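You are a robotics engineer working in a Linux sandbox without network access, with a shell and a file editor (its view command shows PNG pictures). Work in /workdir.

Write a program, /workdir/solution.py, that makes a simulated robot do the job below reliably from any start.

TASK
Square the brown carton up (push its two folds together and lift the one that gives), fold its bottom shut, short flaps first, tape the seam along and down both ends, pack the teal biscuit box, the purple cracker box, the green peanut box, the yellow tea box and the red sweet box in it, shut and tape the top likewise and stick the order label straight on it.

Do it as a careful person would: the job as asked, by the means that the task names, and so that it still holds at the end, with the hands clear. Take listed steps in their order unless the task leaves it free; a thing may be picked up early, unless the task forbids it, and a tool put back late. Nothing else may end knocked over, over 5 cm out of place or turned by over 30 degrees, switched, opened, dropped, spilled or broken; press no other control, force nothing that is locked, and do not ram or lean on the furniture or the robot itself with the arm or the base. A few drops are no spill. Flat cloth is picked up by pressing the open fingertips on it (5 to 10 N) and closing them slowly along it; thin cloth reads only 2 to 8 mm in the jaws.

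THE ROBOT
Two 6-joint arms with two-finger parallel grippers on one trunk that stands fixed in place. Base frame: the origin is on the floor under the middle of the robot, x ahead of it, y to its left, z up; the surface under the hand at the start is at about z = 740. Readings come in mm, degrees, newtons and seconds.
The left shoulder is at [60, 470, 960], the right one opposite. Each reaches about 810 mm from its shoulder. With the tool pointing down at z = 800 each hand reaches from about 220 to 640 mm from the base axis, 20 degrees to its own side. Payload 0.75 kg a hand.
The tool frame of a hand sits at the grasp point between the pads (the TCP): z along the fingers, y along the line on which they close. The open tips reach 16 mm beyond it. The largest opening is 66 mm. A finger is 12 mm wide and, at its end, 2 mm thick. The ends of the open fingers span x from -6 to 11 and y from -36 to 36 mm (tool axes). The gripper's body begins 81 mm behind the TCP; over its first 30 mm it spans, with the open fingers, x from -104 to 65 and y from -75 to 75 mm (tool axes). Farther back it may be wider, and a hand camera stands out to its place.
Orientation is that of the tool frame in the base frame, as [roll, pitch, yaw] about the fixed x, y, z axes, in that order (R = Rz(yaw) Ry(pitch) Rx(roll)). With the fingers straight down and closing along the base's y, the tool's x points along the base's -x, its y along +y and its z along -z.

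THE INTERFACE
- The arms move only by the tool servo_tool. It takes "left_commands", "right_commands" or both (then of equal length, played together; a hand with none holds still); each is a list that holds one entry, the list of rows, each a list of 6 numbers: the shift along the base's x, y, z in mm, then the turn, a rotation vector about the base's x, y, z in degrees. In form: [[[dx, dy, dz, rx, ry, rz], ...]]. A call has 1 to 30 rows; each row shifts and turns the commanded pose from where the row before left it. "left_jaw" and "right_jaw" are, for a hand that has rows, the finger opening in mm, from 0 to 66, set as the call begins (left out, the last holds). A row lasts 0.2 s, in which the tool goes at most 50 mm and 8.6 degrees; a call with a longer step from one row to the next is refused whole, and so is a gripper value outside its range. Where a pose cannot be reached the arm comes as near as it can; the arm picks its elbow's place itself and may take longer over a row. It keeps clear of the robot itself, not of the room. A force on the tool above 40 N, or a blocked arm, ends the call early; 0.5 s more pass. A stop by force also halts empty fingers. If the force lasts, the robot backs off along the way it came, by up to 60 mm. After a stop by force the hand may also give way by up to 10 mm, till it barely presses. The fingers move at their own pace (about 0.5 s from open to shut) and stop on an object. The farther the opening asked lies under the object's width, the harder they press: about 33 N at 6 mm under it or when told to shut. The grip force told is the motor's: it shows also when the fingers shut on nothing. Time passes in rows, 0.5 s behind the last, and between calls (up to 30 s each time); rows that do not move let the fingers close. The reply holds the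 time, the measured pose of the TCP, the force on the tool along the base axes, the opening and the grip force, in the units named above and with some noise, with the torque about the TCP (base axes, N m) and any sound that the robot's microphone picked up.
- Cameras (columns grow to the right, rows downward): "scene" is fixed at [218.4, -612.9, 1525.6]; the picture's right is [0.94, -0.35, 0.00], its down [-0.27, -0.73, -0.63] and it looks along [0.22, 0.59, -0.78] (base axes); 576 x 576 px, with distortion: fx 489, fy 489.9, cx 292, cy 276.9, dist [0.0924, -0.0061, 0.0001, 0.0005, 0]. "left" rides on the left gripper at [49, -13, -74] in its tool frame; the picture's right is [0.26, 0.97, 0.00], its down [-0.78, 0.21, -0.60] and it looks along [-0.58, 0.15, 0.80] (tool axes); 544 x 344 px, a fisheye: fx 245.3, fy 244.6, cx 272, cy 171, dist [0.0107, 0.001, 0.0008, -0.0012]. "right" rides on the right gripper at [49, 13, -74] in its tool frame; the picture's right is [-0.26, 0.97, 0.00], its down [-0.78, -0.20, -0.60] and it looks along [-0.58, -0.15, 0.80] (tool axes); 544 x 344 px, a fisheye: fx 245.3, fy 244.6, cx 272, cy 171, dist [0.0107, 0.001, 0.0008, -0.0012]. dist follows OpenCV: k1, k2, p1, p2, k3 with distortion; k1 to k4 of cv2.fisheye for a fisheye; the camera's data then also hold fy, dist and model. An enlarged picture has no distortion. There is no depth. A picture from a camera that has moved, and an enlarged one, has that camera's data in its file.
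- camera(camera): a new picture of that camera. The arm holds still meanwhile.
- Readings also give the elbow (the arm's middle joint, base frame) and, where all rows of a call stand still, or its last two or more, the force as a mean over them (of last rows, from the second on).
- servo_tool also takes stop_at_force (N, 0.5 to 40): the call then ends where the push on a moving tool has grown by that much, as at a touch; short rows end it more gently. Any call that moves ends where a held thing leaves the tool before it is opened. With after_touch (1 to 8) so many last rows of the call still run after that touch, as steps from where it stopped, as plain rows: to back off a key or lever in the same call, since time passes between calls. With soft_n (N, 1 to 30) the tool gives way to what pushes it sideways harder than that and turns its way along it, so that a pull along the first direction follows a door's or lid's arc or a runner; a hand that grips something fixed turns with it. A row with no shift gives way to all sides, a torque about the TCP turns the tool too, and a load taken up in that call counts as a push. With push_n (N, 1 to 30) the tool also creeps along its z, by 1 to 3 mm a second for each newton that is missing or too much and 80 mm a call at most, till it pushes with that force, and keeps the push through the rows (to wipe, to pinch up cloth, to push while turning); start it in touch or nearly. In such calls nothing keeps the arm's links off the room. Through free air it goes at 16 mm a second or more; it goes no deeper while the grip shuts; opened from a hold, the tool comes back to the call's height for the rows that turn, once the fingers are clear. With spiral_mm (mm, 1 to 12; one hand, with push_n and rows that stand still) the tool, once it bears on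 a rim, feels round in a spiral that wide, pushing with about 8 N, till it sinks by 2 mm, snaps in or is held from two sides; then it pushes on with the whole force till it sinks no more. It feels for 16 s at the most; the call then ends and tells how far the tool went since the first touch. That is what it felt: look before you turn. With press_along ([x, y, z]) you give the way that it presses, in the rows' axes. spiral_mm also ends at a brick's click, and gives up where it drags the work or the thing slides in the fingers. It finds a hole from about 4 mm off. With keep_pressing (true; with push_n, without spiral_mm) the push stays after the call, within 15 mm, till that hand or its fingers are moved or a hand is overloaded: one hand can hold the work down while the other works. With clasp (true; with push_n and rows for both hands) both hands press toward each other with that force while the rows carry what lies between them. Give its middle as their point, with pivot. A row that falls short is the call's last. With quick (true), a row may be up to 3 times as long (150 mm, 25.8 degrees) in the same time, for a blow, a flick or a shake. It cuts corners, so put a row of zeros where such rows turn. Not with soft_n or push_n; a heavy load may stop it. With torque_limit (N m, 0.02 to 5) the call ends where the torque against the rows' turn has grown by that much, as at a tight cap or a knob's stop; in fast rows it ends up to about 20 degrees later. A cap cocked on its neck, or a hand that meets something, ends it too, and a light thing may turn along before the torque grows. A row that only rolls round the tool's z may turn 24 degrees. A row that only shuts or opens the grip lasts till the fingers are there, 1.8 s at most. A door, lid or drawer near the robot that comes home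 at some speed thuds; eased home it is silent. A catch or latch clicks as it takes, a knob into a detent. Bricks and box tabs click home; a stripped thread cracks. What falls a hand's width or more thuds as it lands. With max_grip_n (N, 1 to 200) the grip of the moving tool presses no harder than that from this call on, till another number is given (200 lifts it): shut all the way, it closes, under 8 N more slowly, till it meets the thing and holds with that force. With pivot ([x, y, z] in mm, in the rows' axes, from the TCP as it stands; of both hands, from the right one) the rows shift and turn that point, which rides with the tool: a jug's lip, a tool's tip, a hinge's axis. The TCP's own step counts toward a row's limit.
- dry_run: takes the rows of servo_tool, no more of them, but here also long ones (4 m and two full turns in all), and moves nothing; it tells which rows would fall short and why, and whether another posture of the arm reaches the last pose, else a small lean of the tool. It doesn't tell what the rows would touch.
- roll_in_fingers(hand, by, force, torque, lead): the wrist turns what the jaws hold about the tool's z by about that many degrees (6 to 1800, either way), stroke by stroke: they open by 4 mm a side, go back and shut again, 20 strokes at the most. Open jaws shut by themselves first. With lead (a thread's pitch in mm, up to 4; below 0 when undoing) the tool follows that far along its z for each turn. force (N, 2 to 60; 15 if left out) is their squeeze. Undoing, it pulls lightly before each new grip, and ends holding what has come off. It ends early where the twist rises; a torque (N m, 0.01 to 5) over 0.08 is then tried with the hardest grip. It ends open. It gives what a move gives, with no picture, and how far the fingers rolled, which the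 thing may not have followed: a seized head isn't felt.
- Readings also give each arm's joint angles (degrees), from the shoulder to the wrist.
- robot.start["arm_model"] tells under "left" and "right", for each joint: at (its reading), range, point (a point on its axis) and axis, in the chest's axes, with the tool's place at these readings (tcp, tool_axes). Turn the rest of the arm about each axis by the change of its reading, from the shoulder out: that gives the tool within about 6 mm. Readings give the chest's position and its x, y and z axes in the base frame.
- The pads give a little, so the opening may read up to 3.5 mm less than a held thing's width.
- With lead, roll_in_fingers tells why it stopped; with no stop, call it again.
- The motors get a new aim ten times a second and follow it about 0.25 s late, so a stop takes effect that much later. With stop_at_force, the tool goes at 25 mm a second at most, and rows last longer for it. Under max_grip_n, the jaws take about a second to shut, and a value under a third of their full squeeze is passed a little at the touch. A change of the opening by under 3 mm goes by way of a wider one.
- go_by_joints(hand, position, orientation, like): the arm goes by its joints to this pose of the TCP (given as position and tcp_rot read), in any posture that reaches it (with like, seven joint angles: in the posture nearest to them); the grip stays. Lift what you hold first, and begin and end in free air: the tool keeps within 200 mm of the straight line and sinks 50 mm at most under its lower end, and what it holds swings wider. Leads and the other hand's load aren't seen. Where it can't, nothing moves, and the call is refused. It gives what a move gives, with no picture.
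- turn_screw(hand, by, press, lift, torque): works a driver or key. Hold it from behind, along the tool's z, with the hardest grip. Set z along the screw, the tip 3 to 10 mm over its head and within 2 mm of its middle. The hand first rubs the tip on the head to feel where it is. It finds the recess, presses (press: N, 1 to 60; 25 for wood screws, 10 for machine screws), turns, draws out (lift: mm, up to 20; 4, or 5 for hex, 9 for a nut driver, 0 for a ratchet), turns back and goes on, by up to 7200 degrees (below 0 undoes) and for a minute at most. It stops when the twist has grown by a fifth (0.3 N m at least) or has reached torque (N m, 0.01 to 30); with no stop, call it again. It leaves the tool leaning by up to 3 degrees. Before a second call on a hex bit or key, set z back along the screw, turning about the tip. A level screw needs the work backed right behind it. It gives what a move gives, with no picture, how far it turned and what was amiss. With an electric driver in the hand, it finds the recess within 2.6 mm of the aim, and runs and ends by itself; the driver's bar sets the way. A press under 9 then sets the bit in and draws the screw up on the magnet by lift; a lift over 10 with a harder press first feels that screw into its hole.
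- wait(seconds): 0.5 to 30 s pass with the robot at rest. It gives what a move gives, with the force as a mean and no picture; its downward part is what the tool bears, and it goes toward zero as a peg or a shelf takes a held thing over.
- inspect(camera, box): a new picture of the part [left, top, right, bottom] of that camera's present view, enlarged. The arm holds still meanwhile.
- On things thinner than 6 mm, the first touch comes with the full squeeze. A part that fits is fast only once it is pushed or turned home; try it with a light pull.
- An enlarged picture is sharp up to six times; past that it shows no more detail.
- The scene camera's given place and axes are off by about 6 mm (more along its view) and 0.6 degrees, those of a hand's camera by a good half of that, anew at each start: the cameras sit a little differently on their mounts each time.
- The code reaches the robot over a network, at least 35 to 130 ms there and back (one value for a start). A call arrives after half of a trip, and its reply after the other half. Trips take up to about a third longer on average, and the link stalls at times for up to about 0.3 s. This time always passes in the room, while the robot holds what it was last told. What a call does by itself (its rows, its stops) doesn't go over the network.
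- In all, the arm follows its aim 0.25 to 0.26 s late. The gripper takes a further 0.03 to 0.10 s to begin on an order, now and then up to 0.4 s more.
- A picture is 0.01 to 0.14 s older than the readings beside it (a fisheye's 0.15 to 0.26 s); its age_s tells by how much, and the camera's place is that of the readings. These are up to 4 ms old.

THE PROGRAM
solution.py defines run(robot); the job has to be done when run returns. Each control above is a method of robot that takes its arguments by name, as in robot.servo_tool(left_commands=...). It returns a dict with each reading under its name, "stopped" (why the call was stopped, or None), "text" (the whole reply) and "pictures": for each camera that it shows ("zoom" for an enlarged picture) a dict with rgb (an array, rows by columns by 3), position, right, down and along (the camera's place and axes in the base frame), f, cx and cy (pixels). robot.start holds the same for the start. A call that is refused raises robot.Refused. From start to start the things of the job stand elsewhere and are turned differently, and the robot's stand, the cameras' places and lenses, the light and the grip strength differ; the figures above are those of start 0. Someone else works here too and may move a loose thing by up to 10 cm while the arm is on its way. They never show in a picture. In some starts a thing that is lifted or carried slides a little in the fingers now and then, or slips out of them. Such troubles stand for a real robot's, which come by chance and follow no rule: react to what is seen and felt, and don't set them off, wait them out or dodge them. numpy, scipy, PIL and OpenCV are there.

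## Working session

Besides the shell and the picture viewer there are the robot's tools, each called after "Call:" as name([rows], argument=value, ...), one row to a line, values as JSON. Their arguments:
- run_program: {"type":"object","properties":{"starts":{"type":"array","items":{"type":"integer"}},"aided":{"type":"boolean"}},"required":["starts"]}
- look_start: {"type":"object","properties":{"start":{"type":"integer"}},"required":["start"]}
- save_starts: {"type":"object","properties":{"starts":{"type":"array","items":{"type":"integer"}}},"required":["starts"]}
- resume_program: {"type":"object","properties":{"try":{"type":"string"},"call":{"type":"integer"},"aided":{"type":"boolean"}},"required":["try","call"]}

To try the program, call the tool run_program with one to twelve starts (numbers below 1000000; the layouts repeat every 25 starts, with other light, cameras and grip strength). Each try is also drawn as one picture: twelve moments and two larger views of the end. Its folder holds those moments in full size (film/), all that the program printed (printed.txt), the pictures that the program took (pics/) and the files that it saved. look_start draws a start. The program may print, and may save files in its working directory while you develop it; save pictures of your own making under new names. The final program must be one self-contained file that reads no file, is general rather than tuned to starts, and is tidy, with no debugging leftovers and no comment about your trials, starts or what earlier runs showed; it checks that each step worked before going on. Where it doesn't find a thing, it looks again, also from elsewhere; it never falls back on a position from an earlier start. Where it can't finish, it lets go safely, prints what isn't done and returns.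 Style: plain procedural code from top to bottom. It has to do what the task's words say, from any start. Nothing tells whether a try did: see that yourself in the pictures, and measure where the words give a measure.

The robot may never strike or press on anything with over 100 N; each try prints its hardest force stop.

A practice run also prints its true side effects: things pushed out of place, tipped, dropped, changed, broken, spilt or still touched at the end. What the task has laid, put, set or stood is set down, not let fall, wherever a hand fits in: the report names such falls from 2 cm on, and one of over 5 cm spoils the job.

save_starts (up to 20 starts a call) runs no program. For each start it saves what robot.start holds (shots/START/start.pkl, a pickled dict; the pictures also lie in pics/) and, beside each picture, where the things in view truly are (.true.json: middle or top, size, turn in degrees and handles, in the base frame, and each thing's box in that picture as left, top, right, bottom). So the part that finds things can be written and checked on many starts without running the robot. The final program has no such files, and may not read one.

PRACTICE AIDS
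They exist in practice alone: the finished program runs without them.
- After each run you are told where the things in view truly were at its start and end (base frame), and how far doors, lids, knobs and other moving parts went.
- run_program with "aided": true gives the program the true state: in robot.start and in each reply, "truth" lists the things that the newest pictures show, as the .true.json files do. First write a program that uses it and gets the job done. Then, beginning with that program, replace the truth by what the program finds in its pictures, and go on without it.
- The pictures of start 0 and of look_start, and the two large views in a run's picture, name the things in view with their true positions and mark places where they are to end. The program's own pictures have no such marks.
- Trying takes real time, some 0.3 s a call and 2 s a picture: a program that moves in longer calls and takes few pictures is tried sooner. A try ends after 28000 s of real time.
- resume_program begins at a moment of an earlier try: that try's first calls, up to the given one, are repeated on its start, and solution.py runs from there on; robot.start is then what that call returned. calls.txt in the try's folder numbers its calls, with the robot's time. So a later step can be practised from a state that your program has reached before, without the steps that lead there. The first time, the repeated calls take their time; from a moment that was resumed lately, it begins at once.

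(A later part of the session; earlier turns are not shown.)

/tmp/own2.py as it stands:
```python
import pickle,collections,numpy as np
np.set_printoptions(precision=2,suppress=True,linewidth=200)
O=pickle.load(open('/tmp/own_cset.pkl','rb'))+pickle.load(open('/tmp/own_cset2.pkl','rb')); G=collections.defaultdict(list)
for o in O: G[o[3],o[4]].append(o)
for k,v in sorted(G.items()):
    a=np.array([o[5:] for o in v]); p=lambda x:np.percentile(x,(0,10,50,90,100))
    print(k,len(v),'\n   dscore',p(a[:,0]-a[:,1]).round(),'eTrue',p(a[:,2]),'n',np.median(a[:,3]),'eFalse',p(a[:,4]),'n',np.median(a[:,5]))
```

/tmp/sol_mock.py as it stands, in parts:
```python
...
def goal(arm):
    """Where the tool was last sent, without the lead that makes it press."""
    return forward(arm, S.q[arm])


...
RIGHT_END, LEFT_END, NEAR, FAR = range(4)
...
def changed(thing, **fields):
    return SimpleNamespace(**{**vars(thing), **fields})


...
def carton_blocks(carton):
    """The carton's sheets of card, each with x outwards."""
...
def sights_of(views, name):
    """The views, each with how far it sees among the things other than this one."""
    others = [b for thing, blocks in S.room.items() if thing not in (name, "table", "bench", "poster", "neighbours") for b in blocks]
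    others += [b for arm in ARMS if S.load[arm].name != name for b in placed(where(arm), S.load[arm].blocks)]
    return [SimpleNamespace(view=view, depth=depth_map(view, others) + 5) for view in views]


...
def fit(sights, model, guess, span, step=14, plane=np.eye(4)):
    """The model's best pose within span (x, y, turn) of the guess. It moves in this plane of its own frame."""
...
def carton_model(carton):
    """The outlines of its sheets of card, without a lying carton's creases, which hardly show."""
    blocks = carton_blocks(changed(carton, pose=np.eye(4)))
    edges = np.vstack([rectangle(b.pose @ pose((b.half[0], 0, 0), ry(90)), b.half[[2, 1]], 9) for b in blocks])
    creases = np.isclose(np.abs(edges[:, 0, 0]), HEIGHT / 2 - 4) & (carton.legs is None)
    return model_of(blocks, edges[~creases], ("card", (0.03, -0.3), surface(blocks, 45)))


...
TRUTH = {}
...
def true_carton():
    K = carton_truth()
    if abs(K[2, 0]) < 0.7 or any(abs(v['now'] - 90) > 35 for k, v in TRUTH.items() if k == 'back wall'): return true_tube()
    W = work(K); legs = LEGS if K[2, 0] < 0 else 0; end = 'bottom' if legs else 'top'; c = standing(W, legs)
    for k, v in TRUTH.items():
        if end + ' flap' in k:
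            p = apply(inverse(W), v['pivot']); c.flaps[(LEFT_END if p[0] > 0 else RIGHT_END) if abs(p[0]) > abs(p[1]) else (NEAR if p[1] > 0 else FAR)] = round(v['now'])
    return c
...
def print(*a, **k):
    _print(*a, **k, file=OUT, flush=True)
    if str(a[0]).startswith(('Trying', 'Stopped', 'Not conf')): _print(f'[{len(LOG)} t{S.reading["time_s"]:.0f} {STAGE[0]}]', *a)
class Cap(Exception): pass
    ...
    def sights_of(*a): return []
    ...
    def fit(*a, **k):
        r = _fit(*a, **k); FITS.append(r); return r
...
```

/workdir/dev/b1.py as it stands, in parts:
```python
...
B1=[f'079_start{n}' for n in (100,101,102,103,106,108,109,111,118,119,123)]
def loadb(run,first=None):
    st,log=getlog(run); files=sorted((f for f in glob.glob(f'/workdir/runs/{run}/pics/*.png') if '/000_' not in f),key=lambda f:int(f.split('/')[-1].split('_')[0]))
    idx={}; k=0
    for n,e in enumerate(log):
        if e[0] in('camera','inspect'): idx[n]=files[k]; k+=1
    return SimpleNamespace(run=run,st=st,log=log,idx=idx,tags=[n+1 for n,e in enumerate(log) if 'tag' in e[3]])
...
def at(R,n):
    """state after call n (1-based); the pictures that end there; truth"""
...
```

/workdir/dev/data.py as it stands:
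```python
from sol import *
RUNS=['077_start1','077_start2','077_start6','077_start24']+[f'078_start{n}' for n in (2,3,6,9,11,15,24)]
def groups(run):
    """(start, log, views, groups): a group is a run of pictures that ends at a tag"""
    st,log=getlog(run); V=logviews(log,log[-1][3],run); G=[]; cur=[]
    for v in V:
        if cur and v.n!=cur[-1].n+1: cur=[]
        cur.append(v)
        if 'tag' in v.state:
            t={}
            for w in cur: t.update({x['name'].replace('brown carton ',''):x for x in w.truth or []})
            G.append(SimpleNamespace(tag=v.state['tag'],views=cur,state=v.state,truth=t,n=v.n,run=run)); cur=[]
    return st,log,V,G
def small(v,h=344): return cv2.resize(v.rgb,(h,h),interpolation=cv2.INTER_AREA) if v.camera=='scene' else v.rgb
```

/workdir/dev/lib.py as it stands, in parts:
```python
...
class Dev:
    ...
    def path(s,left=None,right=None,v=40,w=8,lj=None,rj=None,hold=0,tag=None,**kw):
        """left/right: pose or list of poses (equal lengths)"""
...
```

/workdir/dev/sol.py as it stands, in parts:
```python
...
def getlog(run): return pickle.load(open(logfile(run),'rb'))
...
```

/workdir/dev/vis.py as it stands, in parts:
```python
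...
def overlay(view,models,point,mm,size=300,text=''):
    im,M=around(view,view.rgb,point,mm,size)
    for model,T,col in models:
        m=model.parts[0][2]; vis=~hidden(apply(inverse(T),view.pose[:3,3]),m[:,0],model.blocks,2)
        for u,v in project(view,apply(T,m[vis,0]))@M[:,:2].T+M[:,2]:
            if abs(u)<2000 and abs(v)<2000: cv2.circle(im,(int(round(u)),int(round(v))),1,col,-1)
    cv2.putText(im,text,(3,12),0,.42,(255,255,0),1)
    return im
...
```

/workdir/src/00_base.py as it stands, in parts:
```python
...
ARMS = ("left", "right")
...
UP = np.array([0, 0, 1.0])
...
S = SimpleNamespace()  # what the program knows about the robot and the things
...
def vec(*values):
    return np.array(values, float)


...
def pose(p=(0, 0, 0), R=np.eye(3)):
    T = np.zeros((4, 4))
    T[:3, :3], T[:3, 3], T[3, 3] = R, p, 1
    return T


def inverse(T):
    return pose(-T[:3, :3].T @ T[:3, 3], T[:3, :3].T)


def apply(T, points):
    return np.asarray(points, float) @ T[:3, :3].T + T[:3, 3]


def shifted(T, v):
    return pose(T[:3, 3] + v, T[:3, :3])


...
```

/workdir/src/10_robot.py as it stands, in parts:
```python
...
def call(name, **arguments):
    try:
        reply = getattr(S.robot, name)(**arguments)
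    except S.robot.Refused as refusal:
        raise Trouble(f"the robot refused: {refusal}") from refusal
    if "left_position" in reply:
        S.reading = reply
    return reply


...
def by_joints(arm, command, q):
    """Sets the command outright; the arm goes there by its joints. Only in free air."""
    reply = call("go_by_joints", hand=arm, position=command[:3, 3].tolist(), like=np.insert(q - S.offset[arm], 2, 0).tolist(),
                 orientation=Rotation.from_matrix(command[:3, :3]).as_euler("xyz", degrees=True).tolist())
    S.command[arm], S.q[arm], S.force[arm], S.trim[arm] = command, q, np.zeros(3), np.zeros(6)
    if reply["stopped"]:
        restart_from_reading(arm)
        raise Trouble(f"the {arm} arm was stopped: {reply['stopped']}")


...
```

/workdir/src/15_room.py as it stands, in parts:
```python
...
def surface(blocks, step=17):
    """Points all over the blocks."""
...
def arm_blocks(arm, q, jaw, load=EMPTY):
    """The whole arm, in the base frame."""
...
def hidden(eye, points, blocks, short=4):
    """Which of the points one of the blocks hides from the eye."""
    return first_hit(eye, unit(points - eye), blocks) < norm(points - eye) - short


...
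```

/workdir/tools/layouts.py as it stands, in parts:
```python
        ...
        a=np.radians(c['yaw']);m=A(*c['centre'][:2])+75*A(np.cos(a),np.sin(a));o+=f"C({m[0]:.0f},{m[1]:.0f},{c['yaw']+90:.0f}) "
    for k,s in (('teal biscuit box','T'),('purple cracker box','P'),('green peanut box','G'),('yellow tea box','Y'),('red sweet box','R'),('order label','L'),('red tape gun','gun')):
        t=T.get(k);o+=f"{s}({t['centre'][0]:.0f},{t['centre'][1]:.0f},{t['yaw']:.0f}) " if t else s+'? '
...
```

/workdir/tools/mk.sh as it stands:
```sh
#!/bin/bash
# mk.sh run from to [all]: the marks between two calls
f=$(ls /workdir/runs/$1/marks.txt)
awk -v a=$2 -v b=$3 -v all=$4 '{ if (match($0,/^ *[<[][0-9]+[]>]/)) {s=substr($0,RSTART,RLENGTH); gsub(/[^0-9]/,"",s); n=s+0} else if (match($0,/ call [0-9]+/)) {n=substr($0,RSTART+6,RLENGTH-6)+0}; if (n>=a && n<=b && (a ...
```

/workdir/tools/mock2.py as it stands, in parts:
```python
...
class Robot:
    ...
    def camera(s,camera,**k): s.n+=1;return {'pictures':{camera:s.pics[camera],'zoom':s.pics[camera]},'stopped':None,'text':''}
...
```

```bash
cd /workdir; ls /tmp/own* ; cat > dev/mkset.py <<'E'
import sys; sys.path.insert(0,'/workdir/dev')
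from b1 import *
D=[]
for run in sys.argv[2:]:
    R=loadb(run); known={}; cnt=0
    for n in R.tags:
        if R.log[n-1][3]['tag']!='carton' or n<29: continue
        V=at(R,n)
        if not V or len(V)>3: continue
        try: c=true_carton()
        except Exception: continue
        if c.legs is not None:
            end='bottom' if c.legs else 'top'; have=[False]*4
            for k,v in TRUTH.items():
                if end+' flap' in k:
                    p=apply(inverse(c.pose),v['pivot']); have[(LEFT_END if p[0]>0 else RIGHT_END) if abs(p[0])>abs(p[1]) else (NEAR if p[1]>0 else FAR)]=True
            if not all(have):
                old=known.get(c.legs,[0]*4); c.flaps=[a if h else o for a,h,o in zip(c.flaps,have,old)]
                if c.flaps[NEAR]>85 and not have[FAR]: c.flaps[FAR]=90
            known[c.legs]=c.flaps
        key=(c.legs,tuple(np.round(np.array(c.flaps)/10)) if c.legs is not None else round(c.angle/10),tuple(np.round(c.pose[:2,3]/15)),''.join(v.camera[0] for v in V),tuple(np.round(S.q['right']/20)))
        if any(d['key']==key and d['run']==run for d in D): continue
        D.append(dict(run=run,n=n,key=key,true=c,bad=False,views=V,state={k:v for k,v in R.log[n-1][3].items() if k!='scene'},before={k:v for k,v in R.log[n-2][3].items() if k in('carton','rivals','room','place')})); cnt+=1
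    mine=[d for d in D if d['run']==run]
    if not mine: continue
    off=np.median([(d['state']['carton'].pose-d['true'].pose)[:3,3] for d in mine],0)
    for d in mine: d['true'].pose=shifted(d['true'].pose,off)
    print(run,cnt,off)
pickle.dump(D,open(f'/workdir/dev/{sys.argv[1]}.pkl','wb'))
E
export OMP_NUM_THREADS=1; timeout 250 python3 -W ignore dev/mkset.py cset2 080_start104 080_start105 080_start107 080_start110; timeout 200 python3 -W ignore /tmp/own.py cset2; python3 /tmp/own2.py
```

```text
/tmp/own.py
/tmp/own2.py
/tmp/own_cset.pkl
080_start104 20 [0.5 3.1 0. ]
080_start105 42 [0.2 3.1 0. ]
080_start107 48 [0.6 2.5 0. ]
080_start110 35 [3.  3.8 0. ]
((0, 0, 0, 0), '{0: 45}') 77 
   dscore [-52.   1.   8.  20.  25.] eTrue [0.15 0.28 0.47 0.7  0.85] n 16.0 eFalse [0.   0.   0.02 0.25 0.37] n 20.0
((0, 0, 0, 0), '{0: 90}') 77 
   dscore [-53.  -3.   8.  20.  24.] eTrue [0.15 0.28 0.47 0.7  0.85] n 16.0 eFalse [0.   0.   0.02 0.39 0.67] n 9.0
((90, 0, 0, 0), '{0: 0}') 39 
   dscore [-5. -0.  5. 16. 28.] eTrue [0.   0.   0.47 0.87 0.9 ] n 8.0 eFalse [0.   0.01 0.04 0.15 0.22] n 16.0
((90, 0, 0, 0), '{0: 45}') 39 
   dscore [-5. -2.  5. 16. 21.] eTrue [0.   0.   0.47 0.87 0.9 ] n 8.0 eFalse [0.   0.   0.02 0.23 0.69] n 20.0
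((90, 0, 0, 0), '{1: 90}') 39 
   dscore [ 1.  3. 10. 14. 22.] eTrue [0.   0.   0.46 0.68 0.78] n 16.0 eFalse [0.   0.   0.   0.09 0.35] n 8.0
((90, 90, 0, 0), '{1: 0}') 42 
   dscore [-6. -0.  7. 12. 17.] eTrue [0.   0.   0.31 0.78 0.94] n 10.5 eFalse [0.   0.   0.01 0.04 0.11] n 16.0
((90, 90, 0, 0), '{1: 45}') 42 
   dscore [-2. -0.  5. 14. 20.] eTrue [0.   0.   0.31 0.78 0.94] n 10.5 eFalse [0.   0.   0.01 0.13 0.35] n 23.5
((90, 90, 0, 0), '{2: 52}') 42 
   dscore [ 6.  8. 16. 28. 38.] eTrue [0.13 0.32 0.46 0.67 0.78] n 30.0 eFalse [0.   0.01 0.04 0.08 0.21] n 38.0
((90, 90, 52, 0), '{2: 0}') 44 
   dscore [-1.  2.  9. 25. 30.] eTrue [0.15 0.24 0.39 0.55 0.7 ] n 24.0 eFalse [0.   0.02 0.08 0.17 0.25] n 22.0
((90, 90, 52, 0), '{3: 52}') 44 
   dscore [ 0.  3. 10. 24. 35.] eTrue [0.09 0.14 0.52 0.72 0.78] n 19.0 eFalse [0.   0.03 0.07 0.2  0.32] n 26.0
((90, 90, 52, 52), '{2: 90, 3: 90}') 7 
   dscore [ 9. 15. 25. 30. 35.] eTrue [0.41 0.42 0.44 0.6  0.68] n 76.0 eFalse [0.   0.   0.01 0.07 0.08] n 36.0
((90, 90, 90, 90), '{2: 52, 3: 52}') 91 
   dscore [-17.   1.  21.  64.  96.] eTrue [0.   0.01 0.05 0.67 0.85] n 38.0 eFalse [0.01 0.03 0.11 0.24 0.33] n 76.0
((90, 90, 90, 90), '{3: 0, 2: 52}') 91 
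   dscore [-20.   1.  22.  63.  95.] eTrue [0.   0.01 0.05 0.67 0.85] n 38.0 eFalse [0.   0.01 0.05 0.25 0.38] n 56.0
```

```bash
cd /workdir; cat > /tmp/v5.py <<'E'
import sys; sys.path.insert(0,'/workdir/dev')
from vis import *
from b1 import *
ims=[]
for run,n in (('080_start104',96),('080_start104',149),('080_start105',490)):
    R=loadb(run); V=at(R,n); f=S.carton; c=R.log[n-2][3]['carton']; t=true_carton(); c=changed(f,pose=t.pose); si=sights_of(V,'carton')
    r=fit(si,carton_model(c),c.pose,(10,10,2),5)
    print(run,n,r.score,r.parts,hidden(V[0].pose[:3,3],surface(carton_blocks(c)),[b for a in ARMS for b in arm_blocks(a,S.q[a],66)]).mean())
    ims.append(overlay(V[0],[(carton_model(c),r.pose,(0,255,0)),(carton_model(f),f.pose,(255,0,0))],r.pose[:3,3]+UP*100,520,500))
put(ims,3)
E
timeout 100 python3 -W ignore /tmp/v5.py
```

```text
080_start104 96 41.41607545530264 [array([0.5, 0.3]), array([0.9, 0.2])] 0.4870009285051068
080_start104 149 35.18980533057629 [array([0.5, 0.2]), array([0.9, 0.1])] 0.6829155060352832
080_start105 490 36.07317799924288 [array([0.4, 0.3]), array([1. , 0.2])] 0.5512082853855006
```

View /workdir/view/m.png

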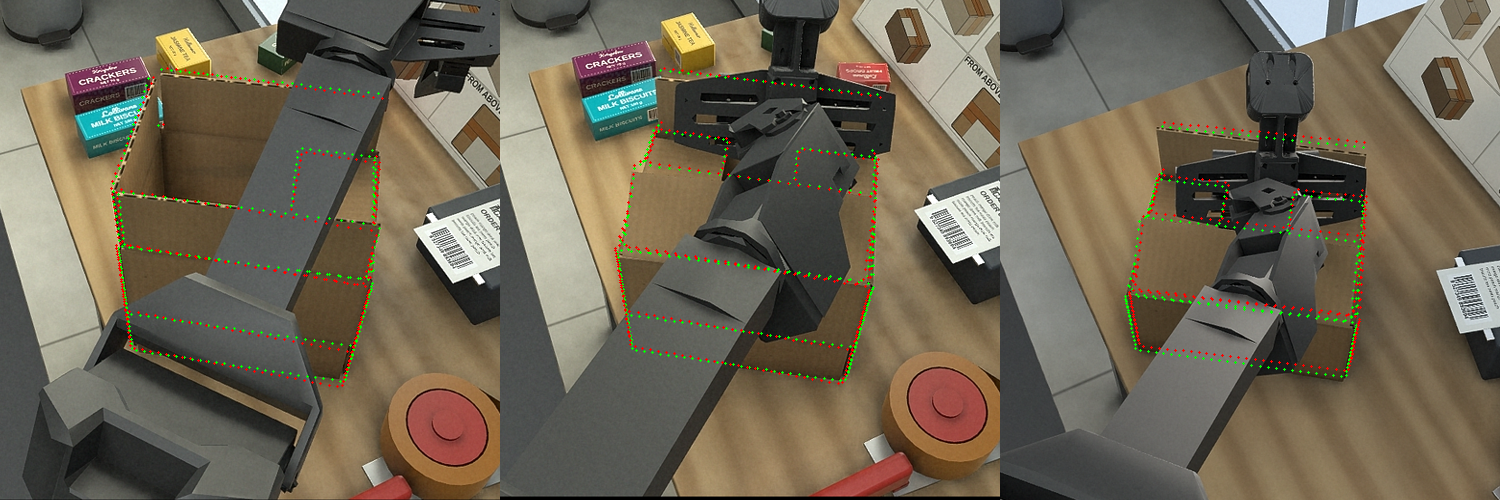

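```bash
cd /workdir; grep -n -i "refus\|no way" runs/080_start107/calls.txt | cut -c1-400 | head -4; sed -n '395,399p' runs/080_start107/calls.txt | cut -c1-300; cat > /tmp/v7.py <<'E'
import sys; sys.path.insert(0,'/workdir/dev')
from vis import *
from b1 import *
R=loadb('080_start107')
for n in (395,396,416,438):
    at(R,n); print(n,R.log[n-1][0],S.q['left'],goal('left')[:3,3],S.q['right'])
print('all go_by_joints'); 
for run in B1+['080_start104','080_start105','080_start107','080_start110']:
    st,log=getlog(run)
    for n,e in enumerate(log[3:],3):
        if e[0]=='go_by_joints' and abs(e[1]['like'][5])<20: print(run,n+1,e[1]['hand'],np.round(log[n-1][3]['q'][e[1]['hand']]),np.round(np.delete(e[1]['like'],2)),np.round(e[1]['position']),round(e[2]['time_s']-log[n-1][2]['time_s'],1))
ims=[]
for n in (430,452,461):
    V=at(R,n); print(n,{k:v for k,v in TRUTH['yellow tea box'].items() if k in('centre','yaw','tilt','size')})
    for v in V: ims.append(overlay(v,[],vec(*TRUTH['yellow tea box']['centre']),300,340))
put(ims,3)
E
timeout 200 python3 -W ignore /tmp/v7.py; tools/mk.sh 080_start107 430 450 all;  tools/mk.sh 080_start107 728 745 all
```

```text
395 713.7 s servo_tool
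396 715.1 s servo_tool
397 717.1 s servo_tool
398 718.5 s servo_tool
399 719.5 s servo_tool
395 servo_tool [ 19.5  49.3  66.6  52.9  35.  -74.9] [645.5 165.9 845.6] [ 25. -48. 136.   0.  72.   0.]
396 servo_tool [ 25.7  33.5  96.7  34.1  14.  -48.3] [559.5 200.1 827.7] [ 25. -48. 136.   0.  72.   0.]
416 servo_tool [ 25.7  34.1  95.6  34.3  14.  -48.1] [563.7 197.1 828.7] [ 25. -48. 136.   0.  72.   0.]
438 servo_tool [ 25.7  34.4  95.   34.8  14.  -48.5] [566.7 195.9 829.5] [ 25. -48. 136.   0.  72.   0.]
all go_by_joints
079_start100 120 right [ 42.   8.  95. -32.  14.  27.] [ 36.   0. 111. -47. -15.  38.] [ 471. -128. 1130.] 1.4
079_start100 130 right [ 36.  10.  94. -73. -14.  64.] [ 38.  17.  87.   7.  13. -14.] [ 542.  -89. 1090.] 2.3
079_start100 275 right [ 22. -26. 144.  -0.  14.   0.] [ 22.  -7. 152.   1. -15.   0.] [ 385. -341.  894.] 1.4
079_start100 283 right [ 22.   6. 147.   0. -14.   0.] [ 22.  10. 128.   1.  13.   0.] [ 441. -318.  850.] 1.3
079_start101 169 right [ 16.  -5. 113. -20.  14.   4.] [ 13. -12. 129. -33. -16.  21.] [ 498. -340. 1092.] 1.3
079_start101 179 right [ 25.  -9. 117. -76. -14.  65.] [ 27.  -0. 110.  39.  12. -44.] [ 504. -211. 1074.] 3.0
079_start102 136 right [ 42.  10.  91. -33.  14.  27.] [ 35.   3. 108. -46. -14.  40.] [ 487. -125. 1128.] 1.4
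079_start102 146 right [ 38.  12.  92. -70. -14.  63.] [ 42.  19.  85.  15.  14. -17.] [ 516.  -46. 1084.] 2.5
079_start106 120 right [ 51.   8.  88. -26.  14.   8.] [ 40.   2. 109. -42. -14.  27.] [ 457.  -97. 1132.] 1.3
079_start106 130 right [ 36.   6. 100. -59. -14.  51.] [ 41.  13.  93.  24.  14. -27.] [ 491.  -70. 1075.] 2.4
079_start106 427 left [ 49.  -7. 134.  65.  14. -36.] [ 63.  18. 118.  66. -15. -39.] [334.  34. 898.] 1.3
079_start106 441 left [ 23.  12. 115. -62. -14.  32.] [ 16.  -8. 122. -39.  13.  20.] [ 505.  370. 1041.] 1.3
079_start106 511 left [ 19.  -6. 119. -52.  14.  31.] [ 25.  14. 111. -75. -15.  45.] [533. 197. 981.] 1.3
079_start106 514 right [ 14. -13. 136. -14.  14.   3.] [ 19.   4. 136. -23. -14.   9.] [ 465. -307.  915.] 1.3
079_start106 526 left [ 26.   7. 105. -87. -14.  56.] [ 19. -11. 108. -62.  13.  38.] [ 536.  349. 1187.] 1.3
079_start106 529 right [ 19.  -2. 139. -27. -14.  10.] [ 15. -17. 138. -20.  14.  11.] [ 425. -390.  981.] 1.3
079_start106 533 left [ 19.  -6. 119. -52.  14.  31.] [ 25.  14. 111. -75. -15.  45.] [533. 197. 981.] 1.3
079_start106 536 right [ 14. -13. 136. -14.  14.   3.] [ 19.   4. 136. -23. -14.   9.] [ 465. -307.  915.] 1.4
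079_start106 548 left [ 21.   7. 115. -79. -14.  47.] [ 15. -12. 122. -50.  13.  31.] [ 505.  387. 1075.] 1.3
079_start106 551 right [ 19.  -2. 138. -26. -14.  10.] [ 15. -17. 137. -20.  14.  11.] [ 426. -388.  984.] 1.4
079_start106 555 left [ 19.  -6. 119. -52.  14.  31.] [ 25.  14. 111. -75. -15.  46.] [533. 197. 981.] 1.3
079_start106 558 right [ 14. -13. 136. -14.  14.   3.] [ 19.   4. 136. -23. -14.   9.] [ 465. -307.  915.] 1.3
079_start106 570 left [ 21.   6. 115. -79. -14.  47.] [ 15. -12. 122. -50.  13.  30.] [ 504.  386. 1075.] 1.4
079_start106 573 right [ 19.  -2. 138. -27. -14.  11.] [ 15. -17. 137. -20.  14.  12.] [ 427. -388.  983.] 1.3
079_start106 577 left [ 20.  -6. 120. -52.  14.  32.] [ 26.  14. 112. -74. -15.  46.] [524. 192. 967.] 1.3
079_start106 580 right [ 13. -12. 134. -18.  14.   5.] [ 18.   5. 133. -28. -14.  11.] [ 480. -310.  921.] 1.3
079_start106 592 left [ 64.  13. 125.  76. -14. -46.] [ 46. -15. 143.  71.  13. -37.] [280. 179. 955.] 1.3
079_start106 595 right [ 11.  13.  93. -61. -14.  33.] [ 10.  -7. 107. -43.  14.  27.] [ 560. -417. 1156.] 1.3
079_start106 628 right [ 50.  17.  96. -19.  14.  15.] [ 45.  11. 113. -30. -14.  24.] [ 434.  -65. 1021.] 1.3
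079_start106 638 right [ 42.  14. 102. -84. -14.  76.] [ 43.  21.  88.  17.  14. -21.] [ 498.  -37. 1024.] 2.7
079_start106 698 left [ 64.  25. 102. -72.  14.  84.] [ 50.  24. 104. -81. -15.  73.] [390.  -4. 926.] 1.3
079_start106 723 left [ 33.  10. 111. -73. -14.  52.] [ 23. -10. 119. -47.  13.  34.] [ 500.  319. 1078.] 1.3
079_start106 734 left [ 46. -10. 127.  49.  14. -32.] [ 65.   8. 123.  76. -15. -48.] [310.  52. 944.] 1.3
079_start106 747 left [ 53.  24. 120. -18. -14.  14.] [ 36.  -0. 126.  -9.  13.   8.] [417. 216. 944.] 1.3
079_start106 752 right [ 15.  -9. 132.  14.  14.  39.] [ 20.  10. 129.  19. -14.  63.] [ 506. -321.  908.] 1.3
079_start106 766 right [ 22.  10. 119.  52. -14.  40.] [ 16.   3. 109.  61.  14.   9.] [ 553. -279. 1065.] 1.3
079_start108 71 right [ 55. -25. 148.   2.  14. -51.] [ 61. -14. 154.   2. -14. -76.] [ 226. -171.  924.] 1.3
079_start108 85 right [ 37.  -3.  90. -74. -14.  33.] [ 40. -17. 105. -52.  14.  22.] [ 436. -203. 1268.] 1.3
079_start108 125 right [ 55.  10.  87. -27.  14.  12.] [ 44.   1. 111. -39. -14.  22.] [ 422.  -73. 1121.] 1.4
079_start108 135 right [  43.    4.  102. -103.  -14.  100.] [ 51.  13.  93. -51.  14.  50.] [ 463.  -37. 1087.] 1.9
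079_start108 241 left [ 44. -36. 149.  31.  14.  -8.] [ 59.  -8. 135.  39. -13. -14.] [310. 113. 998.] 1.3
079_start108 258 left [ 18.   7. 116. -68. -14. -89.] [ 14. -11. 123. -46.  15. -60.] [ 502.  400. 1058.] 1.4
079_start108 451 left [ 15. -11. 121. -52.  14.  25.] [ 19.   7. 113. -78. -13.  38.] [ 546.  257. 1019.] 1.3
079_start108 454 right [ 36. -32. 142.  41.  14.  21.] [ 46.  -9. 142.  32. -14.  12.] [ 361. -197.  971.] 1.3
079_start108 469 left [ 59. -23. 136.  91. -14.  -2.] [ 41. -32. 136.  61.  15.  -1.] [ 305.  195. 1107.] 1.7
079_start108 472 right [ 33.  12.  87. -59. -14.  38.] [ 38.  -8. 103. -41.  14.  25.] [ 479. -187. 1197.] 1.5
079_start108 478 left [ 30.  -3. 119. -51.  14.  34.] [ 42.  19. 112. -76. -13.  51.] [436.  79. 925.] 1.3
079_start108 481 right [ 25. -58. 158.  30.  14.   5.] [ 23. -31. 158.   7. -14.   1.] [ 360. -350.  992.] 1.3
079_start108 493 left [ 38.   8. 114. -83. -14.  59.] [ 27. -11. 121. -56.  15.  40.] [ 485.  305. 1075.] 1.3
079_start108 496 right [ 24. -12. 153. -30. -14.   5.] [ 32. -24. 147. -21.  14.   3.] [ 345. -314.  956.] 1.3
079_start108 502 left [ 44.  -9. 140.  -5.  14.   3.] [ 62.   9. 142.  -8. -13.   5.] [235. 127. 837.] 1.3
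079_start108 505 right [ 39. -13. 134. -25.  14.   6.] [ 37.   4. 132. -38. -14.   8.] [ 404. -176.  930.] 1.4
079_start108 517 left [ 63.   6. 142. -13. -10.  11.] [ 45. -10. 140. -10.  15.   8.] [314. 225. 915.] 1.3
079_start108 520 right [ 32.  -3. 136. -43. -14.  14.] [ 37. -18. 136. -31.  14.   9.] [ 382. -260. 1000.] 1.3
079_start109 82 left [ 43. -22. 145.  73.  14. -57.] [ 61.   6. 126.  87. -11. -57.] [320.  82. 931.] 1.3
079_start109 93 left [ 73.   8. 124.  74. -14. -51.] [ 65. -13. 138.  45.  17. -28.] [179. 115. 956.] 1.4
079_start109 128 right [ 47.   9.  92. -33.  14.  27.] [ 40.   2. 109. -47. -14.  36.] [ 452.  -94. 1128.] 1.4
079_start109 138 right [ 44.  12.  92. -68. -14.  61.] [ 47.  18.  86.  16.  14. -21.] [ 468.   -7. 1082.] 2.4
079_start109 224 right [ 18. -26. 133. -28.  14.  20.] [ 24. -16. 132. -40. -14.  27.] [ 444. -261. 1085.] 1.3
079_start109 234 right [ 44.  10.  95. -65. -14.  59.] [ 47.  16.  88.  20.  14. -23.] [ 461.  -12. 1081.] 2.4
079_start111 137 right [ 53.  -9. 119.  15.  14.  -5.] [ 53. -17. 137.  25. -13. -19.] [ 329. -150. 1063.] 1.3
079_start111 147 right [ 47. -11. 119.  87. -14. -83.] [ 47.  -0. 111. -41.  15.  42.] [ 431. -123. 1060.] 3.2
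079_start111 169 right [ 31. -38. 146.  22.  14. -17.] [ 44. -33. 151.  31. -13. -26.] [ 325. -250. 1053.] 1.4
079_start111 179 right [ 47. -13. 121.  83. -14. -78.] [ 47.  -1. 113. -42.  15.  43.] [ 428. -130. 1060.] 3.2
079_start118 120 right [ 53. -23. 118.   9.  14.  41.] [ 41. -14. 125. -18. -16.  37.] [ 398. -154. 1142.] 1.4
079_start118 131 right [  39.    8.   97. -104.  -14.  101.] [ 45.  16.  89. -52.  12.  54.] [ 513.  -59. 1100.] 1.8
079_start118 234 left [ 45. -37. 136.  32.  14.  51.] [ 65. -32. 136.  47. -15.  78.] [ 256.  143. 1172.] 1.4
079_start118 248 left [ 64.  20. 119.  46. -14. -29.] [ 52.   0. 131.  39.  13. -22.] [296. 127. 916.] 1.4
079_start119 140 right [ 40.   2. 102. -29.  14.  21.] [ 32.  -4. 117. -44. -14.  37.] [ 470. -171. 1123.] 1.3
079_start119 150 right [ 37.   5. 101. -80. -14.  70.] [ 39.  13.  93.  19.  14. -24.] [ 507.  -88. 1079.] 2.7
079_start119 550 right [ 45.  10. 105. -20.  14.  16.] [ 38.   5. 119. -29. -14.  20.] [ 455. -128. 1023.] 1.3
079_start119 556 right [ 22. -18. 138. -32. -14.  17.] [ 16. -28. 137. -20.  14.  13.] [ 417. -385. 1054.] 1.3
079_start123 161 right [ 42.   3. 102. -30.  14.  27.] [ 37.  -6. 119. -47. -15.  32.] [ 432. -141. 1114.] 1.3
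079_start123 171 right [  39.    5.  101. -108.  -14.  104.] [ 48.  14.  92. -60.  13.  55.] [ 491.  -52. 1095.] 1.8
079_start123 278 left [ 54. -14. 134.  24.  14.  72.] [ 62.   8. 125.  29. -15. 110.] [313.  44. 955.] 1.5
079_start123 293 left [ 62.  17. 118.  16. -14. -19.] [ 55.  -6. 127.   0.  13. -22.] [309. 117. 983.] 1.3
079_start123 518 left [ 41.   1. 119.  18.  14. -12.] [ 59.  25. 111.  27. -15. -20.] [368.   3. 894.] 1.3
079_start123 532 left [ 47.  20. 120. -15. -14.   9.] [ 34.  -3. 125. -11.  13.   5.] [434. 231. 970.] 1.3
080_start104 123 left [ 47. -21. 130.  51.  14. -25.] [ 67.  -2. 127.  75. -15. -47.] [286.  64. 996.] 1.4
080_start104 136 left [ 65.  -8. 134.  97. -14. -58.] [ 47. -21. 135.  63.  13. -37.] [ 299.  156. 1049.] 1.4
080_start104 141 right [ 20. -25. 133. -27.  14.  19.] [ 26. -14. 131. -36. -13.  29.] [ 447. -250. 1080.] 1.3
080_start104 151 right [  45.    8.   92. -116.  -14.   86.] [ 48.  12.  81. -89.  15.  32.] [ 506.  -49. 1230.] 1.6
080_start105 114 right [ 46.   8.  95. -32.  14.  26.] [ 41.  -1. 112. -52. -14.  36.] [ 432.  -96. 1118.] 1.3
080_start105 124 right [ 42.   9.  95. -71. -14.  65.] [ 48.  16.  88.  12.  14. -24.] [ 462.  -14. 1076.] 2.4
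080_start105 224 left [ 45. -14. 128.  42.  14. -24.] [ 63.   2. 124.  66. -13. -36.] [318.  57. 992.] 1.3
080_start105 227 right [-17. -10. 110. -41.  14.  22.] [ -6.   8.  97. -66. -14.  31.] [ 641. -492. 1154.] 1.3
080_start105 240 left [  21.    7.  124.  -61.  -14. -101.] [ 15. -11. 128. -38.  15. -68.] [ 479.  392. 1018.] 1.2
080_start105 243 right [ 15.   2. 138. -11. -14.   3.] [  0. -14. 138. -13.  14.   0.] [ 433. -479.  959.] 1.3
080_start105 428 left [ 22. -11. 132. -42.  14.  22.] [ 29.   7. 130. -59. -13.  32.] [436. 213. 914.] 1.3
080_start105 431 right [ -3. -15. 139.  -9.  14.   1.] [ 14.   1. 141. -18. -14.   0.] [ 450. -355.  903.] 1.3
080_start105 443 left [ 66.   4. 128.  71. -14. -41.] [ 49. -15. 134.  52.  15. -22.] [ 291.  145. 1005.] 1.3
080_start105 446 right [ -9.  13.  87. -59. -14.  36.] [-16.  -7. 103. -45.  14.  23.] [ 540. -640. 1187.] 1.3
080_start105 482 right [ 52.  18.  93. -26.  14.  13.] [ 49.  10. 112. -44. -14.  15.] [ 395.  -31. 1030.] 1.3
080_start105 492 right [ 45.  21.  91. -89. -14.  79.] [ 52.  31.  73. -24.  14.   7.] [ 492.   47. 1045.] 2.1
080_start105 502 right [  0. -20. 134. -16.  14.   9.] [ 19.  -6. 132. -29. -14.  11.] [ 479. -299. 1015.] 1.3
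080_start105 512 right [ 45.  20.  93. -89. -14.  79.] [ 52.  30.  74. -24.  14.   7.] [ 491.   45. 1045.] 2.1
080_start105 522 right [  0. -20. 134. -16.  14.   9.] [ 19.  -7. 133. -29. -14.  11.] [ 477. -302. 1015.] 1.3
080_start105 532 right [ 45.  19.  94. -88. -14.  79.] [ 52.  30.  74. -23.  14.   6.] [ 488.   44. 1044.] 2.1
080_start105 542 right [ -0. -20. 134. -16.  14.   9.] [ 19.  -7. 134. -29. -14.  11.] [ 475. -306. 1014.] 1.3
080_start105 554 right [ 45.  19.  94. -87. -14.  76.] [ 52.  30.  74. -23.  14.   5.] [ 489.   44. 1044.] 2.1
080_start105 564 right [ -0. -21. 135. -16.  14.   8.] [ 19.  -8. 134. -29. -14.  11.] [ 473. -307. 1013.] 1.3
080_start105 575 right [ 45.  18.  95. -86. -14.  76.] [ 52.  30.  75. -22.  14.   5.] [ 487.   43. 1044.] 2.1
080_start105 585 right [ -0. -21. 135. -16.  14.   8.] [ 18.  -8. 135. -29. -14.  11.] [ 470. -310. 1012.] 1.3
080_start105 595 right [ 43.  14. 102. -82. -14.  74.] [ 46.  21.  90.  12.  14. -26.] [ 475.  -23. 1018.] 2.7
080_start105 654 left [ 64.  22. 105. -75.  14.  88.] [ 50.  19. 107. -84. -13.  80.] [387.  12. 955.] 1.3
080_start105 679 left [ 34.   8. 115. -71. -14.  49.] [ 23. -11. 122. -44.  15.  33.] [ 488.  326. 1062.] 1.2
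080_start105 692 right [ -2. -22. 136. -18.  14.   9.] [ 16.  -9. 136. -32. -14.  12.] [ 470. -330. 1012.] 1.3
080_start105 702 right [  44.   12.  103. -106.  -14.   86.] [ 51.  18.  90. -92.  14.  40.] [ 487.  -22. 1092.] 1.3
080_start107 115 right [ 44.  10.  93. -31.  14.  27.] [ 38.   1. 111. -44. -13.  38.] [ 464. -119. 1119.] 1.2
080_start107 125 right [  42.   12.   92. -103.  -14.  100.] [ 48.  19.  83. -49.  15.  52.] [ 508.  -29. 1100.] 1.8
080_start107 154 right [ 29. -27. 135. -24.  14.  17.] [ 30. -17. 135. -35. -13.  27.] [ 417. -236. 1071.] 1.3
080_start107 164 right [  42.    7.   99. -102.  -14.   98.] [ 48.  15.  89. -49.  15.  52.] [ 492.  -45. 1092.] 1.7
080_start107 271 left [ 45. -12. 125.  42.  14. -26.] [ 64.   5. 120.  65. -13. -41.] [316.  35. 992.] 1.3
080_start107 274 right [ 20. -12. 113. -41.  14.  20.] [ 17.   5. 102. -60. -13.  31.] [ 591. -273. 1140.] 1.3
080_start107 288 left [ 26.   8. 120. -82. -14. -93.] [ 18. -10. 125. -53.  15. -65.] [ 492.  370. 1039.] 1.2
080_start107 291 right [ 35.   2. 138. -11. -14.   3.] [ 31. -14. 137.  -7.  15.   3.] [ 381. -284.  959.] 1.3
080_start107 590 left [ 19. -10. 130. -46.  14.  23.] [ 25.   7. 127. -65. -13.  33.] [468. 234. 929.] 1.3
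080_start107 593 right [ 31. -13. 136. -11.  14.   2.] [ 33.   4. 136. -15. -13.   5.] [ 418. -226.  912.] 1.3
080_start107 605 left [ 64.   3. 130.  76. -14. -43.] [ 42. -17. 137.  61.  15. -31.] [317. 180. 998.] 1.3
080_start107 608 right [ 18.   4. 132. -24. -14.  19.] [ 20. -13. 133. -15.  15.  14.] [ 435. -348.  982.] 1.3
080_start107 648 left [ 45. -12. 135.  39.  14. -25.] [ 63.   4. 134.  61. -13. -39.] [291. 103. 909.] 1.3
080_start107 651 right [ 23.  -7. 110. -41.  14.  22.] [ 21.  13.  97. -60. -13.  34.] [ 604. -221. 1103.] 1.3
080_start107 662 left [ 64.   9. 126.  68. -14. -45.] [ 44. -10. 129.  48.  15. -32.] [ 336.  149. 1003.] 1.3
080_start107 665 right [ 20.  13.  96. -61. -14.  32.] [ 21.  -7. 109. -40.  15.  23.] [ 534. -324. 1139.] 1.3
080_start107 671 right [ 32. -21. 135. -14.  14.   7.] [ 34.  -8. 134. -20. -13.  12.] [ 418. -206. 1013.] 1.3
080_start107 681 right [  44.   15.  102. -104.  -14.   99.] [ 53.  26.  88. -66.  15.  71.] [ 481.    1. 1000.] 1.5
080_start107 739 left [ 64.  22. 105. -73.  14.  86.] [ 50.  25. 102. -84. -13.  75.] [397.  -5. 927.] 1.3
080_start107 753 left [ 28.   6. 109. -75. -14.  52.] [ 20. -12. 118. -48.  15.  33.] [ 507.  349. 1106.] 1.2
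080_start107 762 left [ 46.  -9. 130.  42.  14. -29.] [ 64.  10. 127.  65. -13. -45.] [300.  68. 909.] 1.3
080_start107 774 left [ 64.   8. 123.  74. -14. -47.] [ 44. -11. 127.  52.  15. -34.] [ 342.  139. 1030.] 1.3
080_start107 832 left [ 63.  24. 103. -72.  14.  84.] [ 49.  24. 104. -81. -13.  72.] [405.   7. 924.] 1.3
080_start107 856 left [ 32.  10. 111. -73. -14.  52.] [ 22.  -9. 119. -47.  15.  33.] [ 502.  328. 1076.] 1.3
080_start107 872 right [ 29. -21. 134. -19.  14.  10.] [ 31.  -8. 133. -27. -13.  16.] [ 432. -224. 1020.] 1.3
080_start107 883 right [ 41.  16. 100. -67. -14.  57.] [ 42.  25.  89.  33.  15. -40.] [500. -40. 985.] 2.7
080_start107 945 left [ 63.  24. 102. -72.  14.  85.] [ 49.  24. 104. -81. -13.  72.] [405.   7. 924.] 1.3
080_start107 969 left [ 32.  10. 111. -73. -14.  52.] [ 23.  -9. 119. -47.  15.  33.] [ 502.  326. 1076.] 1.3
080_start110 116 right [ 54.  13.  83. -27.  14.   8.] [ 43.   6. 104. -44. -12.  22.] [ 453.  -63. 1127.] 1.4
080_start110 128 right [ 40.  10.  95. -60. -14.  51.] [ 44.  16.  89.  18.  16. -27.] [ 479.  -36. 1073.] 2.4
080_start110 234 left [ 10. -20. 134.  30.  14. -11.] [ 41.  -6. 134.  47. -15. -18.] [ 416.  207. 1000.] 1.4
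080_start110 237 right [  8. -10. 109. -40.  14.  22.] [ 10.   7.  97. -62. -12.  31.] [ 627. -336. 1163.] 1.3
080_start110 251 left [ -2.   7. 116. -68. -14. -89.] [-19. -11. 123. -44.  13. -61.] [ 475.  647. 1062.] 1.4
080_start110 254 right [ 35.   1. 140.   5. -14.  -1.] [ 26. -15. 139.   1.  16.  -2.] [ 384. -313.  951.] 1.3
080_start110 400 left [-18. -11. 122. -52.  14.  25.] [  0.   7. 115. -75. -15.  37.] [ 583.  419. 1012.] 1.3
080_start110 403 right [ 27. -14. 138.   5.  14.  -1.] [ 37.   2. 139.   5. -12.  -3.] [ 394. -221.  903.] 1.4
080_start110 415 left [ 50. -14. 127.  87. -14. -62.] [ 15. -25. 130.  60.  13. -43.] [ 435.  326. 1119.] 1.5
080_start110 418 right [ 13.  13.  92. -61. -14.  34.] [ 11.  -7. 107. -43.  16.  22.] [ 559. -415. 1153.] 1.3
080_start110 451 right [ 55.  16.  98. -18.  14.   6.] [ 50.   8. 118. -29. -12.   4.] [382. -52. 998.] 1.3
080_start110 463 right [ 44.  15. 100. -80. -14.  72.] [ 45.  22.  87.  14.  16. -24.] [ 487.  -24. 1019.] 2.7
080_start110 535 left [ 65.  20. 107. -76.  14.  90.] [ 51.  17. 109. -85. -15.  78.] [366.  10. 953.] 1.3
080_start110 558 left [ 24.   8. 117. -69. -14.  49.] [ -2. -11. 123. -45.  13.  32.] [ 508.  518. 1058.] 1.3
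080_start110 569 left [ 20. -11. 126.  63.  14. -44.] [ 56.   6. 120.  95. -15. -65.] [375.  94. 967.] 1.4
080_start110 582 left [ -3.   2. 130. -83. -14.  41.] [-20. -15. 132. -54.  13.  27.] [ 434.  644. 1023.] 1.3
080_start110 587 right [ 28.  -2. 110.  44.  14.  15.] [ 39.  20.  97.  63. -12.  21.] [ 558. -116. 1029.] 1.4
080_start110 606 right [ 51.  38.  76.  92. -14.   7.] [50. 37. 75. 81. 16.  1.] [461.  84. 986.] 1.3
430 {'centre': [674.0, 126.0, 761.0], 'size': [80.0, 52.0, 42.0], 'yaw': 125.0, 'tilt': 0}
452 {'centre': [554.0, 194.0, 780.0], 'size': [80.0, 52.0, 42.0], 'yaw': -65.0, 'tilt': 90}
461 {'centre': [554.0, 194.0, 780.0], 'size': [80.0, 52.0, 42.0], 'yaw': -65.0, 'tilt': 90}
  <430> yellow sl ok [151] 0.74/1.2 0.82/1.0 0.35/1.0 [673. 126.] h-55 moved 1,0,1 err -1,0,-0.4 0.4s
[436] gripped |L [ 125 -305   28] e[-1 -2  0] r0 F[2 4 4] w50
[437] lifted |L [ 134 -299   93] e[-1 -2  0] r0 F[ -6 -15  -7] w50
== put_box ['left', 'yellow'] call 437 t 770 cpu 112
Trying again: the robot refused: it found no way there; nothing moved.
== recover [] call 438 t 771 cpu 113
  [439] STOP stopped in row 7 (left hand): the held thing left the tool; the commanded pose is now the measured one
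== put_box ['left', 'yellow'] call 439 t 774 cpu 113
== pack_box [] call 448 t 786 cpu 113
== pick_box ['left', 'yellow'] call 448 t 786 cpu 113
  <732> held gun 150 [array([0.7, 1.5]), array([0.7, 1.6])] [-56.5 -17.2  -8.1] beta 53
[735] landed |L [ 88   3 117] e[0 4 2] r1 F[ 1 -1 25] w62 |R [-134  -13  307] e[ 1  3 -4] r1 F[-3 -9  3] w22 >>heard: rip
[736] first half |L [ 88   3 117] e[0 4 2] r1 F[ 2 -1 25] w62 |R [-87 -14 307] e[-4  1 -4] r1 F[-2 -4  0] w22 >>heard: rip
[741] steady |L [ 59 -65 117] e[-1 -3  2] r1 F[-1  0 27] w0 |R [-86 -13 307] e[-3  2 -4] r1 F[-2 -5 -1] w22
[742] second half |L [ 59 -65 117] e[-1 -3  2] r1 F[ 1  0 27] w0 |R [ 61 -16 307] e[-3  0 -3] r1 F[-3  9 -1] w22 >>heard: rip, rip, rip
Trying again: the right arm does not reach.
== recover [] call 742 t 1238 cpu 152
== put_gun_back [] call 745 t 1244 cpu 152
```

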